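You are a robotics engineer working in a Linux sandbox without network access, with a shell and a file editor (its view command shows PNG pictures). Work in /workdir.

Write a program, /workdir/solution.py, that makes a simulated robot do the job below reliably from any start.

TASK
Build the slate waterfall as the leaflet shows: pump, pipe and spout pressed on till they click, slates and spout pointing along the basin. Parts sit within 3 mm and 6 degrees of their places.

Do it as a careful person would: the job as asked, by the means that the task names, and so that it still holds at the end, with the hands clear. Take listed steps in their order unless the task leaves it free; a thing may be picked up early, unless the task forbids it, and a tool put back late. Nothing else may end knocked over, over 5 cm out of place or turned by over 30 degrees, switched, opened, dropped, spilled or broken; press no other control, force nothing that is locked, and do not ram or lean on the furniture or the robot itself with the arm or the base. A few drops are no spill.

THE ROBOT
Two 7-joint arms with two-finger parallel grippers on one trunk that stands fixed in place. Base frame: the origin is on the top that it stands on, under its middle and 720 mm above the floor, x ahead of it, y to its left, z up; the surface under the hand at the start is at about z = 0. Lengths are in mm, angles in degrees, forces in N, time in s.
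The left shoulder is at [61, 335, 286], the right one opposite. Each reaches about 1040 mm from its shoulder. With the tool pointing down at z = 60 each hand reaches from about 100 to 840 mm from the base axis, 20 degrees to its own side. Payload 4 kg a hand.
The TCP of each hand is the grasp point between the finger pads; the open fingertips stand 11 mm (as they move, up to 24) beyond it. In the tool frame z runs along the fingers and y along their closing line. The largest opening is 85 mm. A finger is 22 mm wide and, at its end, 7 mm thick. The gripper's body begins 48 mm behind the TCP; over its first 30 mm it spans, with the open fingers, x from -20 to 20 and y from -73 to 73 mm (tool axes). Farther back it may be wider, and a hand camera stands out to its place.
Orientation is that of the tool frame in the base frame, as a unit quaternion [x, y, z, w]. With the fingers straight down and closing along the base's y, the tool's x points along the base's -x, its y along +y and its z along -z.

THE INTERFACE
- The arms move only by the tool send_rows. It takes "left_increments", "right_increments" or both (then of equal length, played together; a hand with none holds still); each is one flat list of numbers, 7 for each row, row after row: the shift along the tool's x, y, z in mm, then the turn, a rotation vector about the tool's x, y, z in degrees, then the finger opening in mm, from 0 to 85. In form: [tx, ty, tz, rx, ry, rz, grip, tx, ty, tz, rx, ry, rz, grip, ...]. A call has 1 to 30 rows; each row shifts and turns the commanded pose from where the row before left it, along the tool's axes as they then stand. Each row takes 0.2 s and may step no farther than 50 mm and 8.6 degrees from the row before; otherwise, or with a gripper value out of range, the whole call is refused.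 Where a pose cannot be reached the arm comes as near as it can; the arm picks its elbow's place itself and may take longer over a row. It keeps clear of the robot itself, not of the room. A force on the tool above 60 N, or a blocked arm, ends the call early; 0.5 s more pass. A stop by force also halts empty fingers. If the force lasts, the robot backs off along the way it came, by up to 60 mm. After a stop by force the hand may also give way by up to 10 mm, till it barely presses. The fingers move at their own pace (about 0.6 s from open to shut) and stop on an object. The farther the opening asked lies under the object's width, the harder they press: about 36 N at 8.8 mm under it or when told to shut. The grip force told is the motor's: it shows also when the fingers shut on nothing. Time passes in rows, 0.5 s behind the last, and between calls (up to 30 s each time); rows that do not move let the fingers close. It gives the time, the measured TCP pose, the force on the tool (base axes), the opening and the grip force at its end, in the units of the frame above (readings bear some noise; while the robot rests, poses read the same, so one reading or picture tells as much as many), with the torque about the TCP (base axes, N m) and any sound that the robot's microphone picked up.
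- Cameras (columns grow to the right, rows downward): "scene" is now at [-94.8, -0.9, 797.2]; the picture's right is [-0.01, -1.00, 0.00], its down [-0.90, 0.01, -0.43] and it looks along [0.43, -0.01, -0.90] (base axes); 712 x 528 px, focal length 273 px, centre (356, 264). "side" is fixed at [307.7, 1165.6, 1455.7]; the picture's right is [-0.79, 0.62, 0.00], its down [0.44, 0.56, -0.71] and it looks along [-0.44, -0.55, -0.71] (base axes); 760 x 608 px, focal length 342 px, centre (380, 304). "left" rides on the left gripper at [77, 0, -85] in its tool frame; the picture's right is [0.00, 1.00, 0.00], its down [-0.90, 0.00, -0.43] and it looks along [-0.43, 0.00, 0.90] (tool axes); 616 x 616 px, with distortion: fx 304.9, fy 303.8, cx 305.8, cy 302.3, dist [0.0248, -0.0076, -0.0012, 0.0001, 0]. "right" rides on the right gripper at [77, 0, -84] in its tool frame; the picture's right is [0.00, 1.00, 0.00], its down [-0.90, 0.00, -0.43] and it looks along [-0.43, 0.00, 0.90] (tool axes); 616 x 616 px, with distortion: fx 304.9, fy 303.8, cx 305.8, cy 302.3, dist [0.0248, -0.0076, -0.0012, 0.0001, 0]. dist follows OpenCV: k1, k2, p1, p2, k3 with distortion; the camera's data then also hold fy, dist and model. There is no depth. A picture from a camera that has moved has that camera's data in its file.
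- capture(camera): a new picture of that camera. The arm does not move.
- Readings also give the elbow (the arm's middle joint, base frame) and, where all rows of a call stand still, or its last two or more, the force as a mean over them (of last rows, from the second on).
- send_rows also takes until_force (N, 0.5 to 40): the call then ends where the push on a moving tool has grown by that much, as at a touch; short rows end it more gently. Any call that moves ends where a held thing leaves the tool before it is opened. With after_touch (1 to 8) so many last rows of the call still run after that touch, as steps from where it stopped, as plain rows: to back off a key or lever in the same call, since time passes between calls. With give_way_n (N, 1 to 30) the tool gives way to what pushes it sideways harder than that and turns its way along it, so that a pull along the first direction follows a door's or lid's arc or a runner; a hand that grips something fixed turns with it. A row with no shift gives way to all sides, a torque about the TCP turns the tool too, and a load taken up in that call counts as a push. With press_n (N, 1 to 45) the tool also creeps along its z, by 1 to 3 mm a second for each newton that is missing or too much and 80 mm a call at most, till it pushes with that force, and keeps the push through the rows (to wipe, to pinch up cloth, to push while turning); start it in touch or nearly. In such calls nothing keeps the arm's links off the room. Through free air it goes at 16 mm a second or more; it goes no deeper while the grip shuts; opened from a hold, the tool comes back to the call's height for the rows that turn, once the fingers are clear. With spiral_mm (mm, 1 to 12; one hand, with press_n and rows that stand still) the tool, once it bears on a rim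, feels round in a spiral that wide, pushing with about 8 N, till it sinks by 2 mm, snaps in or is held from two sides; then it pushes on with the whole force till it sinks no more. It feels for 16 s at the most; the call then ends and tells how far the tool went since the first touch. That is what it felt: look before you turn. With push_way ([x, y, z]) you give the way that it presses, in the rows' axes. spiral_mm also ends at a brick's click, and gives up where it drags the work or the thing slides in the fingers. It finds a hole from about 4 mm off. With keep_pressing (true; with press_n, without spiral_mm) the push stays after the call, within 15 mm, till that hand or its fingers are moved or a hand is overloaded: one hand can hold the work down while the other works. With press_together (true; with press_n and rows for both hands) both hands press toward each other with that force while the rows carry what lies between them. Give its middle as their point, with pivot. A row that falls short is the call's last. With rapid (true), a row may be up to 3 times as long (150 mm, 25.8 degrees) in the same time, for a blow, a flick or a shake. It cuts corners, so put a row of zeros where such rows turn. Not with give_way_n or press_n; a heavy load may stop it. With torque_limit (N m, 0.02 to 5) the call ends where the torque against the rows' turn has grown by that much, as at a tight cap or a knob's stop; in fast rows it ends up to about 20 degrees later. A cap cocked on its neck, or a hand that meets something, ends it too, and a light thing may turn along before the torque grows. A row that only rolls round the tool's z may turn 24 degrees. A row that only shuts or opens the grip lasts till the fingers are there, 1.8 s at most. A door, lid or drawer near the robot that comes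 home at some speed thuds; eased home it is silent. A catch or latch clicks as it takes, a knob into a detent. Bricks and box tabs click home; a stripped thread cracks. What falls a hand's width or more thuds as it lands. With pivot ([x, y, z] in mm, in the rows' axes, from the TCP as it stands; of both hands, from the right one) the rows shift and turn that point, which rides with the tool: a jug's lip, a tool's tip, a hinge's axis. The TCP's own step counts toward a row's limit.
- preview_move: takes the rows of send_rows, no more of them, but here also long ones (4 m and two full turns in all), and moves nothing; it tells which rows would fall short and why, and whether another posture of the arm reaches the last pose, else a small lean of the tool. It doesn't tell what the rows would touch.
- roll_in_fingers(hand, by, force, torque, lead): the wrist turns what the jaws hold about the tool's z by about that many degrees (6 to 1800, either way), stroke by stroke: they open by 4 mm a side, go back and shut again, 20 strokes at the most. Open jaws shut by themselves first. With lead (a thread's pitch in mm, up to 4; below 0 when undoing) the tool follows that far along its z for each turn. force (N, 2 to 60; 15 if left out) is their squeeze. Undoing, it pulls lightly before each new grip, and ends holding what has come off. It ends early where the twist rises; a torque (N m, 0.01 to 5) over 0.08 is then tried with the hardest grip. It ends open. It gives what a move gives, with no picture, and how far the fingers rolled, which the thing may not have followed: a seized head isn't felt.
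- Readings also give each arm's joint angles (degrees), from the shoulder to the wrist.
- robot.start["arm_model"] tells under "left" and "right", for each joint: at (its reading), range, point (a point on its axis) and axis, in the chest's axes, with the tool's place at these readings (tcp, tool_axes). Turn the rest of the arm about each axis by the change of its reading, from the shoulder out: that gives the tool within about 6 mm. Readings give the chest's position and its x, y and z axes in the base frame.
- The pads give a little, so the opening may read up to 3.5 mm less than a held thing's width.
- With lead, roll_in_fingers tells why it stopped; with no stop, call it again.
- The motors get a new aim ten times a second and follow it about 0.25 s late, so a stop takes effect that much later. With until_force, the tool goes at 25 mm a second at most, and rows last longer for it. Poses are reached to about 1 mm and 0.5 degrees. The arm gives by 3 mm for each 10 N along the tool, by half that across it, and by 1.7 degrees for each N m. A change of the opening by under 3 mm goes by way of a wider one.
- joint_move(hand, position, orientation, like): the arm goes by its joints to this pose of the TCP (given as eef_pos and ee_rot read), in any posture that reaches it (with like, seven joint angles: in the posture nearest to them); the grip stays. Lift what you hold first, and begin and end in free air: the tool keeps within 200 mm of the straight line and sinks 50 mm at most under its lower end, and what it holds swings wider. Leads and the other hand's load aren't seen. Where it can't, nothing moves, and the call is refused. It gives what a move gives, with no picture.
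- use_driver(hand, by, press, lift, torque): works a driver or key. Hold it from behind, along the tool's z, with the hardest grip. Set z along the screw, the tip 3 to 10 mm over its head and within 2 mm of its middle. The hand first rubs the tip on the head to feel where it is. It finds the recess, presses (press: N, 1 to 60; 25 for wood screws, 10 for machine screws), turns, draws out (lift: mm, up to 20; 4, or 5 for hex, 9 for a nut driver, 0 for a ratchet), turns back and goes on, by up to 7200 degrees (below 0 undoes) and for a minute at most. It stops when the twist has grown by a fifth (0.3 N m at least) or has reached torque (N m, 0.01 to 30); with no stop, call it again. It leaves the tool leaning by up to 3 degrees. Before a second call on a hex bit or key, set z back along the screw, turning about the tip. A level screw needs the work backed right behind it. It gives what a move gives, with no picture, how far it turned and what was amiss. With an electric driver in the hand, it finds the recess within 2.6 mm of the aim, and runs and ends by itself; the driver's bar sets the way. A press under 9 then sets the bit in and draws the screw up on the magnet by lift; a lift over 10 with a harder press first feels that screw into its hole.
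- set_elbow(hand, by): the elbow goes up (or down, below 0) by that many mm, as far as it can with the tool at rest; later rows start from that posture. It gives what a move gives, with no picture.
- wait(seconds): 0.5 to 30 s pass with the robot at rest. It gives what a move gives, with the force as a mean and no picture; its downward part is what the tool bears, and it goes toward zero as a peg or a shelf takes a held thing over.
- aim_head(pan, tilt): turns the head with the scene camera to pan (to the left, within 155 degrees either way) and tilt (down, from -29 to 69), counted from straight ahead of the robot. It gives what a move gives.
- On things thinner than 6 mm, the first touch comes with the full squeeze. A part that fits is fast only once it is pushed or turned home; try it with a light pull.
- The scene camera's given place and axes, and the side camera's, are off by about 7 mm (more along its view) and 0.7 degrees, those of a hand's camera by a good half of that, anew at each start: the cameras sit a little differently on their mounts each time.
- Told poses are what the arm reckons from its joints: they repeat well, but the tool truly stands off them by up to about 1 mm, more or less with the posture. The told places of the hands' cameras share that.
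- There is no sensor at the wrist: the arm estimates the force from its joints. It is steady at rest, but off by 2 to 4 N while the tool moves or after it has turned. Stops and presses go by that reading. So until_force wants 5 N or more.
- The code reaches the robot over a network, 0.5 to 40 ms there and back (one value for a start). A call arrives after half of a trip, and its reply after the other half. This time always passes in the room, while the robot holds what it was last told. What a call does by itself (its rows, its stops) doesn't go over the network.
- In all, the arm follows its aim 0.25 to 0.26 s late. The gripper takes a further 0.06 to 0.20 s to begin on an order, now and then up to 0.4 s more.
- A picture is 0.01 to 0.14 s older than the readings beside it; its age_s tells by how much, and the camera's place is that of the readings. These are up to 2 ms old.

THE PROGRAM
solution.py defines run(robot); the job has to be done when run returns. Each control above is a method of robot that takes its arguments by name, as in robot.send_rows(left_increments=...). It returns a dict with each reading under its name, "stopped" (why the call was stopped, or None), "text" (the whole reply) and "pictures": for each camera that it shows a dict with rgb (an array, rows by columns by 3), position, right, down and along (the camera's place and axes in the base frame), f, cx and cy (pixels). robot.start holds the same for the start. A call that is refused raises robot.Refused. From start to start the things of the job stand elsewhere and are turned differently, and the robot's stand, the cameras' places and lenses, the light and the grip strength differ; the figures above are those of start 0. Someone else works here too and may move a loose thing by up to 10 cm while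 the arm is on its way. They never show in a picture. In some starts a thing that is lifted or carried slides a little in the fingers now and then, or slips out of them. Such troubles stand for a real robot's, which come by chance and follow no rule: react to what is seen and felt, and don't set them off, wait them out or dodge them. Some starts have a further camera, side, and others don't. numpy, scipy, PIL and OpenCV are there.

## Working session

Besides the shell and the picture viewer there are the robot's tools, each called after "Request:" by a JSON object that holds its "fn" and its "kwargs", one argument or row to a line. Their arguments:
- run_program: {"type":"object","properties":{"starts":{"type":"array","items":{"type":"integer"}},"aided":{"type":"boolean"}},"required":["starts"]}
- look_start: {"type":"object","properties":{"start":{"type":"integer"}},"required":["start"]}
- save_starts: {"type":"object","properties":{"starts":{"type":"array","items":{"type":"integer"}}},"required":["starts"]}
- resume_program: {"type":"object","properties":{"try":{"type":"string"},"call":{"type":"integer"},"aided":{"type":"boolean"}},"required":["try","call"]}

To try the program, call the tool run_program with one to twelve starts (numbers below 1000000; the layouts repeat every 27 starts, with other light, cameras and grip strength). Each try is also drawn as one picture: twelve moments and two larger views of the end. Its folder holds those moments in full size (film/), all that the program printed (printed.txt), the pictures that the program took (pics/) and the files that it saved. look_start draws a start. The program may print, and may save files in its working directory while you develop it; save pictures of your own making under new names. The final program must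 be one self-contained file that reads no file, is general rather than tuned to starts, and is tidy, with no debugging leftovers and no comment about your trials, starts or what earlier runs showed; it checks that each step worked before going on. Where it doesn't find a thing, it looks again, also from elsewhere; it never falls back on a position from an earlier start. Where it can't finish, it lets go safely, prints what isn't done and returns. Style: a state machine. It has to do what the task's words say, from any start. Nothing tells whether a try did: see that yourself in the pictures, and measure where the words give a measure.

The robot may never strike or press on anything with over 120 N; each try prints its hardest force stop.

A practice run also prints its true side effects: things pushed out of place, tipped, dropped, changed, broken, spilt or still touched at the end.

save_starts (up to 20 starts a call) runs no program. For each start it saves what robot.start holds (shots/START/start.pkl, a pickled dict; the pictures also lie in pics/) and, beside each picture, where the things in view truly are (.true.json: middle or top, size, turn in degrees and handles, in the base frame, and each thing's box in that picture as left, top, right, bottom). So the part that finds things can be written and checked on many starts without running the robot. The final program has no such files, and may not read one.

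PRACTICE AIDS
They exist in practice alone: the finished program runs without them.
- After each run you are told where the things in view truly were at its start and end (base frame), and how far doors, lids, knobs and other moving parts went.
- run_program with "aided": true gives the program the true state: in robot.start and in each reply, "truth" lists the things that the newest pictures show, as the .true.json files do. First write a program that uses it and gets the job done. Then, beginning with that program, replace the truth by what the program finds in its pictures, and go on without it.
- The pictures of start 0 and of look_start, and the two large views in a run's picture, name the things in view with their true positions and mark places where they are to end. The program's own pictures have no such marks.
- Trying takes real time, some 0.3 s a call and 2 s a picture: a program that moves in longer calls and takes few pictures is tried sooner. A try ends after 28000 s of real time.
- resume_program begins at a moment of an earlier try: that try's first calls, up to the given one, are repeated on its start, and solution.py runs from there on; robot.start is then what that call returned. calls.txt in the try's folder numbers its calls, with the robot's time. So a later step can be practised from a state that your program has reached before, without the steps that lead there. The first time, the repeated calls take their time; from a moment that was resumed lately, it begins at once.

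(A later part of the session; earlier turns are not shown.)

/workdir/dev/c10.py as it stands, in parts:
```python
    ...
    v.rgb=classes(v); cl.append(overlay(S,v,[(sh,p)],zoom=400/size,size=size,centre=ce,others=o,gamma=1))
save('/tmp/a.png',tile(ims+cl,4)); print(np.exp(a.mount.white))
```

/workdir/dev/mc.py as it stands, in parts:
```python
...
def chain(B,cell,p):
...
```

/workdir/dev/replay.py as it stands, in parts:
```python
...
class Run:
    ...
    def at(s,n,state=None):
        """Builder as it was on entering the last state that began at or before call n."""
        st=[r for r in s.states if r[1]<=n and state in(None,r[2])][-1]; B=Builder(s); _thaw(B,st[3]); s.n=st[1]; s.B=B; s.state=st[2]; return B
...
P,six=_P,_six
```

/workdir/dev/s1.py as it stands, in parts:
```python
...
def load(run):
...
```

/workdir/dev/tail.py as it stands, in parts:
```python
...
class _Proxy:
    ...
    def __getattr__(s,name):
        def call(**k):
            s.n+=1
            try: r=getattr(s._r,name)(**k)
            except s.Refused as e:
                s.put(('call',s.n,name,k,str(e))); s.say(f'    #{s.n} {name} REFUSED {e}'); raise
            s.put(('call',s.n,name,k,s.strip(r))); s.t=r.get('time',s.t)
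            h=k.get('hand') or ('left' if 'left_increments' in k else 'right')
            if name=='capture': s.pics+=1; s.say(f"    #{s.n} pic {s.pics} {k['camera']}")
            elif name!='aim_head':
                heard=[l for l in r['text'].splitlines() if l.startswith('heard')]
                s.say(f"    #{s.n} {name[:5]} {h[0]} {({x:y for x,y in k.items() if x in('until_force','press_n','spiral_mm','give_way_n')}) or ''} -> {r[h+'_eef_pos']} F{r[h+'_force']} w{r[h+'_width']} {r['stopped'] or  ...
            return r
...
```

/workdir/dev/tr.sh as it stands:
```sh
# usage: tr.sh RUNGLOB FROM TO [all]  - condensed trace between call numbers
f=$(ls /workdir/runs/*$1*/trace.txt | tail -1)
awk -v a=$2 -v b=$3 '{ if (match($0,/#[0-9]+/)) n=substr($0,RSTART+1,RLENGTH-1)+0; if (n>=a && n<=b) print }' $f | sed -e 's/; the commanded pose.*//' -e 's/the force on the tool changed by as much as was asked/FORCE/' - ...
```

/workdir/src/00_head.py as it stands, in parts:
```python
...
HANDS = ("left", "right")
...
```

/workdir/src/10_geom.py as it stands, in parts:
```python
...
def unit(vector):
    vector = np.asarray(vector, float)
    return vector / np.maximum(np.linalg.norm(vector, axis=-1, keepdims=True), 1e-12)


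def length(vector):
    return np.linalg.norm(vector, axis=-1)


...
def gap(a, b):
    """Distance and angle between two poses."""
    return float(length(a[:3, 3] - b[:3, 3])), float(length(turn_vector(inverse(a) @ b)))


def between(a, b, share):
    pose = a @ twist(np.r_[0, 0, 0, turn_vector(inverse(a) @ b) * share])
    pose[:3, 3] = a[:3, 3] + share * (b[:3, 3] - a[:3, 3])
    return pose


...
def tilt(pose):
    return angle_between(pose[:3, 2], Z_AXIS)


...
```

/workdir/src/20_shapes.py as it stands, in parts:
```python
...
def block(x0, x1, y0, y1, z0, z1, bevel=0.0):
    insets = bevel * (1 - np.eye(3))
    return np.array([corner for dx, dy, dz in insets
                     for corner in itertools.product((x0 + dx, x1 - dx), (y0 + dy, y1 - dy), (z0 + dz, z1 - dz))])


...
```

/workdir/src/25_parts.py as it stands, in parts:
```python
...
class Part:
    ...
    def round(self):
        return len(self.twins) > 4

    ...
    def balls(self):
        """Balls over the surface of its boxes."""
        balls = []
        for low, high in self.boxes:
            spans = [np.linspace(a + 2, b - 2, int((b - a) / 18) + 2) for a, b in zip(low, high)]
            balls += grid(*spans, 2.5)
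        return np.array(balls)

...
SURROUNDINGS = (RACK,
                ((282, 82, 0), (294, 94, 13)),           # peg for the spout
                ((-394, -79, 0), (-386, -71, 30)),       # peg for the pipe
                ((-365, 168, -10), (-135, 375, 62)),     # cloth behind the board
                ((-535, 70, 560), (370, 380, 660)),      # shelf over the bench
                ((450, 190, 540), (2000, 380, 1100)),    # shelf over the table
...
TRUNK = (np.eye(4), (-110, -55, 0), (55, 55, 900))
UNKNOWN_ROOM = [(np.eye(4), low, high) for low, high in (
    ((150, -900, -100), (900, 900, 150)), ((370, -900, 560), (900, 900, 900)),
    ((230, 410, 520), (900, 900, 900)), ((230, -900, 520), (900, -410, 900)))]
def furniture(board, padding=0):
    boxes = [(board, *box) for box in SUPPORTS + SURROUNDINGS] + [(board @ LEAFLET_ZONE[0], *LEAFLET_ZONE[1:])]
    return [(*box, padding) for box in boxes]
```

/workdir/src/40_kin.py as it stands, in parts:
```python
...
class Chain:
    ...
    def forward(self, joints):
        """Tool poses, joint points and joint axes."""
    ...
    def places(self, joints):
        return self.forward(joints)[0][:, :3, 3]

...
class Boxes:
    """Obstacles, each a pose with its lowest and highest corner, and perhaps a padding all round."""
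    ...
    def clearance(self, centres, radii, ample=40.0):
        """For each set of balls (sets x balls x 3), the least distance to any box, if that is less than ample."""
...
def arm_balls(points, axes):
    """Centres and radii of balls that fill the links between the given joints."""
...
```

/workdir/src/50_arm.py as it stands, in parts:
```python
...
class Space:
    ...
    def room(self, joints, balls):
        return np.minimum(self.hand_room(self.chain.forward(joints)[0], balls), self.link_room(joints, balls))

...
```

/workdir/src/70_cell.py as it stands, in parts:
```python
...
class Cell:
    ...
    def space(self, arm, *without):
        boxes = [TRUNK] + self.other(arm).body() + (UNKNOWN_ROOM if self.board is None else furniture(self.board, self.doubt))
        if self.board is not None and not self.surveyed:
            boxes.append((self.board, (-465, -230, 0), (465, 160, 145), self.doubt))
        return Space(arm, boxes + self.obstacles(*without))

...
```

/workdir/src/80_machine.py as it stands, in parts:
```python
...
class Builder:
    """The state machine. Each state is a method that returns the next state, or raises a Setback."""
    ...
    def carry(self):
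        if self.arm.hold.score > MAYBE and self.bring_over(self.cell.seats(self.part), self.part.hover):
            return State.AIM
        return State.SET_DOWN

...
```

```bash
cd /workdir/dev; cat > j1.py <<'EOF'
from replay import *
R=Run('016_start100')
for n in range(112,122):
    c=R.calls[n]
    if c[2]=='joint_move':
        r=c[4]; h=c[3]['hand']
        print(n,h,np.round(c[3]['like']),np.round(c[3]['position']))
        if isinstance(r,dict): print('   ->',r[h+'_joint angles'],r[h+'_eef_pos'],r['time'],r['stopped']); 
        if n==116: print(r['text'])
    else: print(n,c[2],c[4].get('time'))
EOF
python3 j1.py; grep -n "^11[3-8]" ../runs/016_start100/calls.txt | cut -c1-300
```

```text
112 send_rows 321.3
113 capture None
114 right [-20.  57.  -3.  76. -33.  96. 150.] [ 480. -284.  139.]
   -> [-19.7, 57.4, -2.2, 76.0, -33.7, 95.9, 150.4] [479.9, -284.1, 138.6] 324.0 None
115 right [-26.  -5.   0. 126.   0.  58.  30.] [ 270. -433.  230.]
   -> [-27.8, -4.5, -1.3, 126.2, -0.1, 58.3, 30.2] [270.1, -432.5, 230.2] 331.7 None
116 right [ 47.  36.  -0. 104. -50.  26. -95.] [365. 156. 120.]
   -> [1.2, 16.5, -1.3, 108.9, -4.2, 63.2, -23.2] [388.7, -293.9, 202.0] 336.3 stopped (right hand): the arm was blocked; the commanded pose is now the measured one
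time: 336.3
left_eef_pos: [-58.4, 596.0, 309.9]
left_ee_rot: [0.536, 0.844, -0.001, 0.0]
left_force: [1.3, -0.3, 1.2]
left_wrist_torque: [0.32, 0.04, -0.08]
left_width: 43.3
left_finger_force: 0.0
left_joint angles: [-103.0, -1.7, 10.8, 107.8, 0.5, 74.0, -1.5]
left_elbow: [57.0, 318.0, 705.9]
right_eef_pos: [388.7, -293.9, 202.0]
right_ee_rot: [0.977, -0.198, -0.08, -0.017]
right_force: [1.4, -0.2, 2.7]
right_wrist_torque: [0.23, 0.53, 0.21]
right_width: 34.0
right_finger_force: 36.0
right_joint angles: [1.2, 16.5, -1.3, 108.9, -4.2, 63.2, -23.2]
right_elbow: [179.1, -333.2, 689.0]
the right forearm leant on something, up to 36 N
chest position: [-0.1, -0.1, 285.5]
chest axes: [[1.0, 0.0, 0.0], [0.0, 1.0, 0.0], [0.0, 0.0, 1.0]]
head pan, tilt: [-2.6, 61.0]
stops so far: 1
stopped (right hand): the arm was blocked; the commanded pose is now the measured one
117 capture None
118 right [ 27.  20.  -2. 117. -29.  39. -61.] [355. -50. 160.]
   -> [26.7, 19.8, -3.3, 117.5, -28.7, 38.6, -60.8] [354.9, -50.0, 160.7] 339.5 None
119 right [ 47.  36.  -0. 104. -50.  26. -95.] [365. 156. 120.]
   -> [46.9, 35.7, -0.5, 103.9, -49.5, 25.7, -95.0] [365.4, 155.5, 119.9] 341.9 None
120 capture None
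121 send_rows 343.2
113:113 321.4 s capture
114:114 324.0 s joint_move
115:115 331.7 s joint_move
116:116 336.3 s joint_move
117:117 336.4 s capture
118:118 339.5 s joint_move
```

```bash
cd /workdir/dev; cat > j2.py <<'EOF'
from replay import *
rows=[]
for d in sorted(glob.glob('/workdir/runs/01[2-6]_*')):
    try: R=Run(os.path.basename(d))
    except Exception as e: continue
    B=Builder(R)
    st={r[1] for r in R.states}
    for n,c in R.calls.items():
        p=R.calls.get(n-1)
        if c[2]=='joint_move' and p and p[2]=='joint_move' and isinstance(c[4],dict) and isinstance(p[4],dict) and p[3]['hand']==c[3]['hand'] and n-1 not in st and not c[4]['stopped'] and not p[4]['stopped']:
            h=c[3]['hand']; a=np.array(p[4][h+'_joint angles']); b=np.array(c[4][h+'_joint angles'])
            ch=B.cell.arms[HANDS.index(h)].chain
            pts=ch.places(np.linspace(a,b,30)); L=length(np.diff(pts,axis=0)).sum(); vmax=length(np.diff(pts,axis=0)).max()*29
            u=unit(pts[-1]-pts[0]); rel=pts-pts[0]; t=np.clip(rel@u,0,length(pts[-1]-pts[0])); stray=length(rel-t[:,None]*u).max()
            rows.append((os.path.basename(d),n,c[4]['time']-p[4]['time'],np.abs(b-a),L,vmax,stray,min(pts[0,2],pts[-1,2])-pts[:,2].min(),np.abs(b-c[3]['like']).max(),a,b))
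pickle.dump(rows,open('/tmp/j2.pkl','wb'))
print(len(rows))
import matplotlib; matplotlib.use('Agg'); import matplotlib.pyplot as plt
T=np.array([r[2] for r in rows]); D=np.array([r[3] for r in rows]); L=np.array([r[4] for r in rows])
f,ax=plt.subplots(1,3,figsize=(15,5)); ax[0].scatter(D.max(1),T,c=[r[6] for r in rows],s=8); ax[1].scatter(L,T,c=[r[6] for r in rows],s=8); ax[2].scatter(D[:,:4].max(1),T,s=8); plt.savefig('/tmp/a.png')
EOF
python3 j2.py
```

```text
1797Traceback (most recent call last):
  File "/workdir/dev/j2.py", line 18, in <module>
    import matplotlib; matplotlib.use('Agg'); import matplotlib.pyplot as plt
    ^^^^^^^^^^^^^^^^^
ModuleNotFoundError: No module named 'matplotlib'
```

```bash
cd /workdir/dev; cat > j3.py <<'EOF'
import pickle,numpy as np,cv2
np.set_printoptions(suppress=True,precision=1,linewidth=200)
rows=pickle.load(open('/tmp/j2.pkl','rb'))
T=np.array([r[2] for r in rows]); D=np.array([r[3] for r in rows]); L=np.array([r[4] for r in rows]); St=np.array([r[6] for r in rows])
def plot(x,y,c):
    im=np.full((450,500,3),255,np.uint8)
    for a,b,k in zip(x,y,c): cv2.circle(im,(int(10+480*a/x.max()),int(440-430*b/y.max())),2,(int(255-k),0,int(k)),-1)
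    cv2.putText(im,f'{x.max():.0f} {y.max():.1f}',(10,20),0,0.6,(0,0,0)); return im
c=np.clip(St/150*255,0,255)
cv2.imwrite('/tmp/a.png',np.hstack([plot(D.max(1),T,c),plot(L,T,c),plot(D[:,:4].max(1),T,c)]))
EOF
python3 j3.py
```

```text
(no output)
```

View /tmp/a.png

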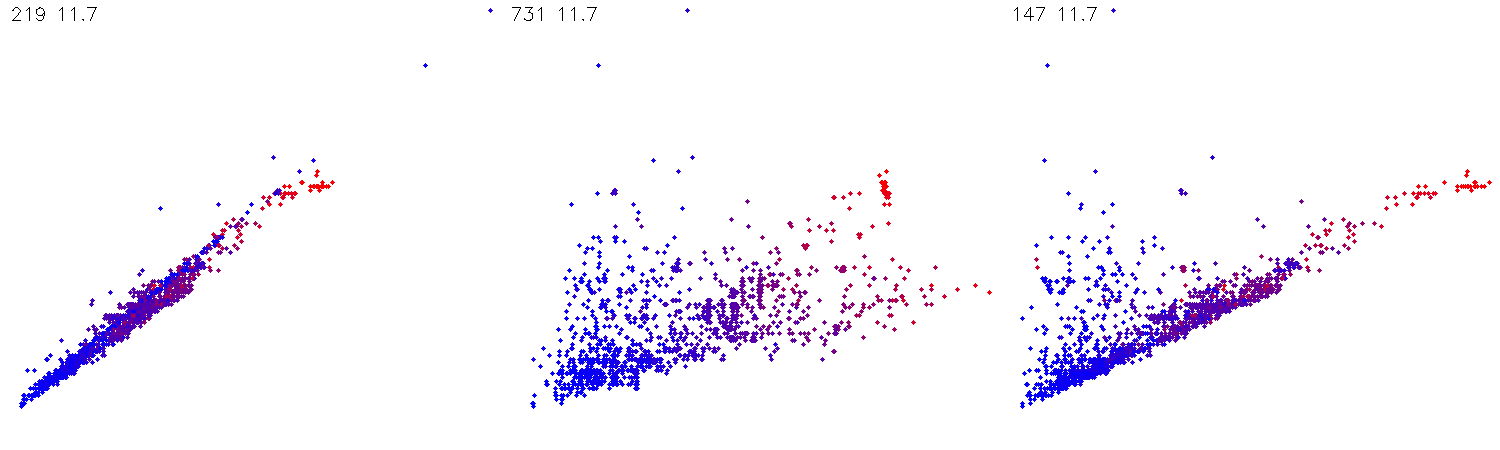

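```bash
cd /workdir/dev; cat > j4.py <<'EOF'
import pickle,numpy as np
from scipy.optimize import least_squares
np.set_printoptions(suppress=True,precision=1,linewidth=200)
rows=pickle.load(open('/tmp/j2.pkl','rb'))
T=np.array([r[2] for r in rows]); D=np.array([r[3] for r in rows])
f=lambda x:x[7]+(D*x[:7]).max(1)-T
x=least_squares(f,[0.04]*7+[0.6],loss='cauchy',f_scale=0.1).x; print(1/x[:7],x[7]); e=-f(x)
print(np.percentile(e,[1,10,50,90,97,99]))
for i in np.argsort(-e)[:45]:
    r=rows[i]; print(r[0],r[1],f'extra {e[i]:.1f} stray {r[6]:.0f} sink {r[7]:.0f} miss {r[8]:.0f}',r[9].round().astype(int),r[10].round().astype(int))
EOF
python3 j4.py
```

```text
[22.2 22.6 19.1 22.7 20.1 20.  20. ] 0.7265599285262814
[-0.3 -0.1  0.   0.3  0.5  0.7]
012_start72 74 extra 2.1 stray 6 sink 0 miss 0 [ 47  14  -3 108   1  58 -49] [ 47  36   0 130  59  46  19]
015_start59 240 extra 1.2 stray 40 sink 0 miss 35 [ 29   2  -2 130   4  65  72] [ -8  -1  33 120   2  69  36]
015_start65 315 extra 1.1 stray 37 sink 0 miss 35 [ 26   1  -4 132   6  63  72] [-12  -1  31 120   3  69  36]
016_start103 341 extra 1.0 stray 18 sink 0 miss 0 [  0  14   0 109   0  58 -16] [ 37  55   0 112  46  63  12]
016_start100 115 extra 1.0 stray 21 sink 0 miss 1 [-20  57  -2  76 -34  96 150] [-28  -4  -1 126   0  58  30]
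015_start60 62 extra 0.9 stray 18 sink 0 miss 0 [ 58  28 -22 100  11  42   1] [ 47  36   0 104 -51  26 -94]
016_start103 157 extra 0.8 stray 26 sink 0 miss 2 [  9  53  21  48 -25  44  16] [ 17  35  33 104 -81  20  76]
016_start100 70 extra 0.8 stray 50 sink 0 miss 22 [-36  -4   9 118   1  66   7] [-93  -2  22 108   0  74  -1]
012_start72 129 extra 0.8 stray 39 sink 0 miss 1 [ 16   9 -30 132  -8  34 -23] [ 63  47   0 109  -4 -26   1]
015_start59 408 extra 0.8 stray 50 sink 0 miss 24 [-36  -4   9 117   0  66   9] [-91  -2  23 108   1  74  -1]
016_start81 93 extra 0.8 stray 18 sink 0 miss 1 [ 57  19 -12 104  10  50 -25] [ 35  29   0 115   3  26  -7]
012_start65 309 extra 0.8 stray 2 sink 0 miss 0 [ 67  38  -6  91  17 105 147] [ 64  43   0  87  21 101 155]
015_start56 321 extra 0.8 stray 130 sink 0 miss 25 [  8  18   0 124  14  51 -13] [-90  -2  24 108   1  74  -1]
016_start95 180 extra 0.7 stray 70 sink 0 miss 22 [-32  -4   1 110   0  74  10] [-93  -2  21 108   1  74  -1]
015_start58 432 extra 0.7 stray 9 sink 0 miss 1 [ 38  23   1 116   0  41 -14] [ 56  30  -1 100   0  50 -28]
012_start72 215 extra 0.7 stray 8 sink 0 miss 1 [70 44  1 64 -9 54 25] [ 56  61  -1  51 -12  52  39]
016_start95 96 extra 0.7 stray 52 sink 0 miss 23 [ 27   3  -1 132  -9  60 -85] [-23   1  21 120  -4  67 -42]
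016_start104 107 extra 0.7 stray 51 sink 0 miss 21 [-38  -4   8 117   0  66  12] [-95  -2  20 108   0  74   0]
016_start106 240 extra 0.7 stray 51 sink 0 miss 23 [-48   9   2 114  -3  68  18] [-92  -2  22 108   1  74  -1]
012_start69 282 extra 0.7 stray 8 sink 0 miss 3 [70 44  1 63 -9 54 25] [ 56  61  -3  50 -10  52  38]
012_start61 151 extra 0.7 stray 122 sink 0 miss 21 [ -1  -5   1 127   0  58  14] [-93  -2  21 108   1  74  -1]
012_start63 426 extra 0.7 stray 105 sink 0 miss 21 [  9  -8  -3 124  10  78 -10] [-93  -2  21 108   0  74  -1]
012_start57 235 extra 0.7 stray 50 sink 0 miss 23 [-47   8   4 114  -3  68  18] [-91  -2  22 108   1  74  -1]
016_start95 67 extra 0.7 stray 5 sink 0 miss 1 [50 42  0 68  5 78 29] [61 53 -1 57  6 78 27]
015_start65 348 extra 0.7 stray 124 sink 0 miss 21 [ 22 -12 -11 132  13  70 -68] [-93  -2  20 108   1  74  -2]
016_start95 458 extra 0.7 stray 46 sink 0 miss 21 [-56  -3   4 114 -12  71  29] [-94  -2  21 108   0  74  -1]
016_start81 473 extra 0.7 stray 45 sink 0 miss 20 [-58  -3   1 113 -12  72  29] [-94  -2  20 108   1  74  -1]
016_start81 379 extra 0.7 stray 49 sink 0 miss 20 [-36  -8   2 118   9  61  21] [-94  -2  19 108   1  74  -2]
012_start72 448 extra 0.7 stray 50 sink 0 miss 20 [-37  -3   9 117   0  66   8] [-95  -2  19 108   1  74  -1]
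015_start56 357 extra 0.7 stray 66 sink 0 miss 21 [-28   9   1 115   7  66  57] [-93  -2  21 108   1  74  -1]
016_start107 147 extra 0.6 stray 50 sink 0 miss 19 [-39  -3   7 117   0  66  -3] [-95  -2  19 108   1  74  -1]
015_start58 354 extra 0.6 stray 41 sink 0 miss 21 [-48  10   3 113   5  65  -8] [-94  -2  21 108   0  74  -1]
012_start72 111 extra 0.6 stray 51 sink 0 miss 1 [ 50  41  -6  83 -15  70  42] [ 25  -5   1 127   0  58  24]
015_start61 207 extra 0.6 stray 50 sink 0 miss 21 [-44  -3   2 117   0  66  -2] [-94  -2  20 108   1  74  -1]
015_start65 357 extra 0.6 stray 69 sink 0 miss 22 [-29  -3   4 117   0  66  10] [-93  -2  21 108   1  74  -1]
015_start64 450 extra 0.6 stray 116 sink 0 miss 20 [  2 -12  -1 126   1  83   3] [-95  -2  20 108   0  74   0]
016_start81 247 extra 0.6 stray 62 sink 0 miss 19 [-46   8   0 118  -5  64  37] [-96  -2  18 108   0  74  -1]
016_start102 150 extra 0.6 stray 58 sink 0 miss 22 [-27  -8   8 137   8  60  -6] [-92  -2  22 108   0  74  -1]
012_start72 173 extra 0.6 stray 50 sink 0 miss 19 [-36  -4   9 117   0  66  -3] [-95  -1  19 107   0  74  -1]
012_start72 54 extra 0.6 stray 73 sink 0 miss 20 [-15 -11   2 131   8  74 -49] [-95  -2  20 108   0  74  -1]
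015_start65 63 extra 0.6 stray 63 sink 0 miss 22 [-42   9  -9 115   9  60 -32] [-93  -2  21 108   0  74  -1]
015_start70 331 extra 0.6 stray 70 sink 0 miss 17 [-34  -4   0 117   0  66  -1] [-98  -2  17 108   0  74   0]
016_start101 489 extra 0.6 stray 62 sink 0 miss 21 [-20  -8   2 118  12  68 -18] [-93  -2  21 108   0  74  -1]
016_start101 450 extra 0.6 stray 51 sink 0 miss 18 [-37  -4   8 109   1  74  -4] [-97  -2  18 108   0  74  -1]
012_start62 370 extra 0.6 stray 69 sink 0 miss 20 [-30  -4   3 117   0  66 -11] [-94  -2  20 108   1  74  -1]
```

```bash
cd /workdir/dev; cat > j5.py <<'EOF'
from replay import *
for d in sorted(glob.glob('/workdir/runs/0*')):
    try: R=Run(os.path.basename(d)); B=Builder(R)
    except Exception as e: continue
    last=dict(R.start)
    for n,c in R.calls.items():
        if not isinstance(c[4],dict): continue
        if c[2]=='joint_move' and c[4]['stopped']:
            h=c[3]['hand']; a=np.array(last[h+'_joint angles']); b=np.array(c[4][h+'_joint angles']); g=np.array(c[3]['like'])
            s=(b-a)@(g-a)/((g-a)@(g-a))
            ch=B.cell.arms[HANDS.index(h)].chain; Ta,Tb,Tg=ch.forward([a,b,g])[0]
            ss=np.linspace(0,1,101); ang=[gap(between(Ta,Tg,x),Tb)[1] for x in ss]
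            print(os.path.basename(d),n,a.round().astype(int),g.round().astype(int),f'share {s:.2f} off',(b-a-s*(g-a)).round().astype(int),f'slerp {ss[np.argmin(ang)]:.2f} {min(ang):.1f} of {gap(Ta,Tg)[1]:.0f}',f"dt {c[4]['time']-last['time']:.1f}",c[4]['stopped'][20:45])
        if 'time' in c[4]: last.update(c[4])
EOF
python3 j5.py
```

```text
008_start25 18 [ 46  20   0 103   6  67 131] [ 26   6   0 106   0  67 109] share 0.77 off [ 0  0 -1  0  0  0  0] slerp 0.75 0.2 of 47 dt 1.7  the arm was blocked; the
011_start68 125 [  5   1  -5 126   6  60  32] [-14   6  -2 128  -2  70  35] share -0.00 off [0 0 0 0 0 0 0] slerp 0.00 0.3 of 30 dt 1.3  the held thing left the 
011_start68 246 [ 16  24  -2 132 -23  24  94] [ 49  14   0 108   0  57  66] share 0.79 off [ 1  0  1  2  1 -2 -2] slerp 0.80 0.7 of 28 dt 3.1 : the held thing left the
011_start68 339 [ 74  65  -1  42   5  53 -10] [ 49  -6   0 112   0  74  -5] share -0.00 off [0 0 0 0 0 0 0] slerp 0.00 0.1 of 30 dt 1.3  the held thing left the 
012_start61 172 [  60   19  -14  125 -128    4  -18] [ 44  48   0 108 -83  48 -32] share 0.93 off [ 0 -1 -1 -1  2 -2 -4] slerp 0.88 0.5 of 27 dt 3.7  the held thing left the 
012_start63 246 [ 57  63  -2  45 -10  55  37] [ 68  37   1  67 -10  58  27] share 0.93 off [-1  0 -3  0  2 -1 -1] slerp 1.00 0.5 of 0 dt 2.9 : the held thing left the
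015_start61 222 [  0   1  -9 126   5  60  27] [ 37  16   0 112  11  56  62] share 0.82 off [ 0  1 -1  0  1  0  0] slerp 0.84 0.3 of 67 dt 2.2  the held thing left the 
015_start67 210 [  70   48    2   78   -1   55 -158] [  49   12   -1  101    0   68 -140] share 0.70 off [0 0 0 0 0 0 1] slerp 0.60 0.7 of 0 dt 2.6  the held thing left the 
016_start100 66 [ 71  24   1 129   0  27  30] [65 32  0 98  0 50 31] share 1.00 off [ 1  0  1  0 -1  0  1] slerp 0.96 0.2 of 5 dt 3.5 : the held thing left the
016_start100 116 [-28  -4  -1 126   0  58  30] [ 47  36   0 104 -50  26 -95] share 0.38 off [ 1  6  0 -9 15 17 -6] slerp 0.28 5.4 of 98 dt 4.6 : the arm was blocked; th
016_start102 348 [ 22  32  -2 112   2  36  64] [55 30 -1 83  1 67 34] share 0.76 off [-1  0 -1  0  1  0  0] slerp 0.30 0.0 of 0 dt 2.7 : the held thing left the
016_start103 5 [ -82  -21  -45  121  -15   75 -137] [ -1  -6   0 130   0  56   1] share 0.53 off [0 0 0 0 0 0 0] slerp 1.00 84.8 of 180 dt 4.5 : the arm was blocked; th
016_start103 9 [-39 -14 -21 126  -7  65 -64] [ -1  -6   0 130   0  56   1] share 0.14 off [ 0 -1  1  0  0  0  0] slerp 0.13 1.1 of 85 dt 1.7 : the arm was blocked (fo
016_start103 13 [-34 -13 -18 126  -6  64 -54] [ -1  -6   0 130   0  56   1] share 0.08 off [-1  0 -1  0  0  0  1] slerp 0.08 0.6 of 74 dt 1.4 : the arm was blocked (fo
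016_start103 17 [-33 -13 -17 126  -6  63 -49] [ -1  -6   0 130   0  56   1] share 0.09 off [-1  0 -1  0  0  0  1] slerp 0.10 0.3 of 68 dt 1.4 : the arm was blocked; th
016_start103 338 [ -3  21  -8 109 -35  21 -80] [ 37  55   0 112  46  63  12] share 0.13 off [-24   7 -19   1 -18   2  24] slerp 0.00 28.5 of 154 dt 3.2 : the arm was blocked (up
016_start107 432 [-39  32   0 118 -24  51 -37] [ 45  11  -2 122  13  43 -59] share 0.64 off [-1  0 -2  0  1  0 -1] slerp 0.66 7.6 of 98 dt 3.6 : the held thing left the
016_start55 298 [-17  31   2 116 -18  37 -64] [ 74  14   0 109   0  57 -18] share 0.41 off [ 2  1  0 -2  3  2 -5] slerp 0.41 3.8 of 154 dt 3.6 : the held thing left the
016_start93 245 [ 28  14   2 109   0  57 -67] [  9  54  35  50 -31  73  18] share 0.26 off [ 2  2  2 -4  5  1 -2] slerp 0.19 1.4 of 43 dt 2.2 : the held thing left the
```

```bash
cd /workdir/dev; cat > j6.py <<'EOF'
from replay import *
R=Run('016_start100'); B=R.at(114); c=B.cell; arm=c.arms[1]; ch=arm.chain
a=np.array(R.calls[115][4]['right_joint angles']); g=np.array(R.calls[116][3]['like']); b=np.array(R.calls[116][4]['right_joint angles'])
sp=c.space(arm)
J=np.vstack([np.linspace(a,g,11),b]); T,pts,ax=ch.forward(J)
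shelf=Boxes([(c.board,*SURROUNDINGS[4])]); trunk=Boxes([TRUNK])
for j,t,p,x in zip(J,T,pts,ax):
    bl=arm_balls(p[None],x[None])
    print(j.round(),t[:3,3].round(),'wrist',p[5].round(),'tilt',round(180-tilt(t)),'shelf',shelf.clearance(*bl,200).round(),'trunk',trunk.clearance(*bl,200).round(),sp.room([j],arm.balls()).round())
print(P(c.board), carry(c.board,block(*np.ravel(SURROUNDINGS[4],'F'))[:8]).round())
EOF
python3 j6.py; grep -h REFUSED ../runs/01[2-6]*/trace.txt | sed 's/.*REFUSED//' | sed 's/[0-9]\+/N/g' | sort | uniq -c | sort -rn | head
```

```text
[-28.  -4.  -1. 126.  -0.  58.  30.] [ 270. -433.  230.] wrist [ 270. -433.  540.] tilt 0 shelf [113.] trunk [182.] [40.]
[-20.  -0.  -1. 124.  -5.  55.  18.] [ 320. -395.  224.] wrist [ 304. -414.  533.] tilt 4 shelf [77.] trunk [195.] [40.]
[-13.   4.  -1. 122. -10.  52.   5.] [ 363. -348.  218.] wrist [ 337. -387.  524.] tilt 9 shelf [44.] trunk [200.] [40.]
[ -5.   8.  -1. 119. -15.  49.  -7.] [ 398. -294.  211.] wrist [ 365. -353.  513.] tilt 13 shelf [25.] trunk [200.] [25.]
[  2.  12.  -1. 117. -20.  46. -20.] [ 424. -234.  204.] wrist [ 389. -313.  501.] tilt 16 shelf [23.] trunk [200.] [23.]
[ 10.  16.  -1. 115. -25.  42. -32.] [ 441. -170.  195.] wrist [ 406. -267.  486.] tilt 19 shelf [18.] trunk [200.] [18.]
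[ 17.  20.  -1. 113. -30.  39. -45.] [ 447. -103.  184.] wrist [ 416. -216.  470.] tilt 22 shelf [24.] trunk [192.] [24.]
[ 25.  24.  -0. 110. -35.  36. -57.] [442. -35. 171.] wrist [ 417. -163.  452.] tilt 25 shelf [28.] trunk [179.] [28.]
[ 32.  28.  -0. 108. -40.  33. -70.] [427.  32. 157.] wrist [ 409. -107.  432.] tilt 27 shelf [41.] trunk [161.] [40.]
[ 40.  32.  -0. 106. -45.  30. -82.] [401.  96. 140.] wrist [392. -52. 411.] tilt 29 shelf [60.] trunk [141.] [38.]
[ 47.  36.  -0. 104. -50.  26. -95.] [365. 156. 120.] wrist [365.   1. 388.] tilt 30 shelf [82.] trunk [117.] [26.]
[  1.  16.  -1. 109.  -4.  63. -23.] [ 388. -294.  202.] wrist [ 435. -314.  507.] tilt 9 shelf [-11.] trunk [200.] [-11.]
[347.2, 24.6, 9.8] yaw -90.0 tilt 0.0 [[ 417.  560.  570.]
 [ 417.  560.  670.]
 [ 727.  560.  570.]
 [ 727.  560.  670.]
 [ 417. -345.  570.]
 [ 417. -345.  670.]
 [ 727. -345.  570.]
 [ 727. -345.  670.]]
     16  it found no way there; nothing moved
```

```bash
cd /workdir/dev; bash tr.sh 016_start103 0 24 all; cat > j7.py <<'EOF'
from replay import *
R=Run('016_start103'); B=R.at(100); c=B.cell; board=c.board.copy(); print(P(board))
for i in (4,5): print(carry(board,block(*np.ravel(SURROUNDINGS[i],'F'))[:8])[[0,7]].round())
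B=R.at(0); c=B.cell
for h in HANDS: print(h,R.start[h+'_eef_pos'],R.start[h+'_joint angles'])
for n in range(1,10):
    cc=R.calls[n]; h=cc[3].get('hand') or ('left' if 'left_increments' in cc[3] else 'right'); arm=c.arms[HANDS.index(h)]
    j=np.array(cc[4][h+'_joint angles']); T,p,x=arm.chain.forward(j); bl=arm_balls(p,x)
    print(n,cc[2],h,j,p[0,3].round(),p[0,5].round(),Boxes(UNKNOWN_ROOM).clearance(*bl,200),Boxes(furniture(board)).clearance(*bl,200),[l for l in cc[4]['text'].splitlines() if 'leant' in l or 'struck' in l])
EOF
python3 j7.py
```

```text
CLEAR_VIEW basin #0 t=0
#1 s l  -> [309.2,52.0,228.5] F[0.3,0.2,0.6] w85.1  
#2 s r  -> [256.7,-381.8,283.5] F[0.8,0.0,-0.1] w85.1  
#3 joint l  -> [262.6,132.8,230.8] F[0.7,-1.5,0.9] w85.1  
#4 joint l  -> [283.7,334.3,219.7] F[-0.2,-1.2,-2.5] w85.1  
#5 joint r  -> [264.5,-362.0,261.9] F[4.0,0.1,-2.8] w85.1 stopped: the arm was blocked
!! CLEAR_VIEW: the right arm was stopped on its way
RECOVER basin #5 t=16
CLEAR_VIEW basin #5 t=16
#6 s l  -> [283.6,333.8,219.7] F[-0.4,-0.3,-2.2] w85.1  
#7 s r  -> [264.6,-362.0,261.9] F[4.1,0.5,-2.7] w85.1  
#8 joint l  -> [283.6,333.8,219.7] F[-0.7,-0.3,-2.2] w85.1  
#9 joint r  -> [267.1,-361.7,260.7] F[3.4,0.6,-3.7] w85.1 stopped: the arm was blocked (forearm on something outside)
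!! CLEAR_VIEW: the right arm was stopped on its way
RECOVER basin #9 t=20
CLEAR_VIEW basin #9 t=20
#10 s l  -> [283.6,333.8,219.7] F[-0.3,0.1,-1.5] w85.1  
#11 s r  -> [267.2,-361.7,260.7] F[4.4,1.8,-3.8] w85.1  
#12 joint l  -> [283.6,333.8,219.6] F[-0.4,0.1,-1.5] w85.1  
#13 joint r  -> [268.1,-360.1,258.5] F[4.1,1.8,-3.4] w85.1 stopped: the arm was blocked (forearm on something outside)
!! CLEAR_VIEW: the right arm was stopped on its way
RECOVER basin #13 t=24
CLEAR_VIEW basin #13 t=24
#14 s l  -> [283.6,333.8,219.7] F[-0.5,-0.2,-1.0] w85.1  
#15 s r  -> [268.1,-360.1,258.5] F[4.3,1.7,-3.3] w85.1  
#16 joint l  -> [283.6,333.8,219.7] F[-0.5,-0.3,-1.1] w85.1  
#17 joint r  -> [268.2,-357.8,254.9] F[5.1,1.0,-4.5] w85.1 stopped: the arm was blocked
!! CLEAR_VIEW: the right arm was stopped on its way
RECOVER basin #17 t=28
CLEAR_VIEW basin #17 t=28
#18 s l  -> [283.6,333.8,219.6] F[-0.3,-0.6,-1.4] w85.1  
#19 s r  -> [268.4,-358.1,255.2] F[4.6,1.3,-4.5] w85.1  
#20 joint l  -> [283.6,333.8,219.7] F[0.2,-0.5,-1.7] w85.1  
#21 joint r  -> [274.2,-331.0,220.1] F[4.9,0.5,-5.9] w85.1  
FIND_BENCH basin #21 t=33
#22 pic 1 scene
SURVEY basin #22 t=33
#23 joint r  -> [389.6,-174.0,214.4] F[5.4,0.4,-5.1] w85.1  
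#24 joint r  -> [690.8,-307.5,213.5] F[5.1,2.6,-2.9] w85.1  
[626.5, -348.0, -31.8] yaw 179.9 tilt 0.0
[[1161. -419.  528.]
 [ 256. -727.  628.]]
[[  176.  -537.   508.]
 [-1374.  -724.  1068.]]
left [375.5, -23.4, 228.1] [46.0, 26.3, -3.2, 87.3, 1.5, 66.4, 130.6]
right [256.7, -381.7, 283.5] [-82.4, -21.0, -44.9, 120.9, -15.2, 74.7, -136.6]
1 send_rows left [ 44.   13.9  -4.8 106.1   1.4  59.9 130.7] [136. 264. 695.] [309.  53. 538.] [6.31] [200.] []
2 send_rows right [ -82.4  -21.   -44.9  120.9  -15.1   74.7 -136.6] [  32. -177.  677.] [ 256. -381.  593.] [-30.94] [-19.4] []
3 joint_move left [ 44.    2.   -0.2 119.8   0.3  58.   90.7] [ 74. 324. 707.] [261. 133. 541.] [51.84] [200.] []
4 joint_move left [  3.6  -5.2   4.6 129.2   0.4  56.    0.9] [ 23. 338. 705.] [283. 334. 529.] [10.6] [200.] []
5 joint_move right [-39.2 -13.5 -21.2 125.7  -7.   65.  -63.5] [ -22. -271.  695.] [ 251. -367.  571.] [-20.27] [-10.6] ['the right forearm leant on something, up to 25 N']
6 send_rows left [  3.7  -5.2   4.6 129.2   0.5  56.    0.8] [ 23. 338. 705.] [283. 334. 529.] [10.99] [200.] ['the right forearm leant on something, up to 12 N']
7 send_rows right [-39.2 -13.5 -21.2 125.7  -7.   65.  -63.5] [ -22. -271.  695.] [ 251. -367.  571.] [-20.27] [-10.6] ['the right forearm leant on something, up to 11 N']
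8 joint_move left [  3.7  -5.2   4.6 129.2   0.5  56.    0.8] [ 23. 338. 705.] [283. 334. 529.] [10.99] [200.] ['the right forearm leant on something, up to 11 N']
9 joint_move right [-34.2 -13.4 -17.6 126.2  -6.2  63.9 -54.3] [ -26. -279.  695.] [ 250. -366.  570.] [-19.41] [-9.4] ['the right forearm leant on something, up to 49 N']
```

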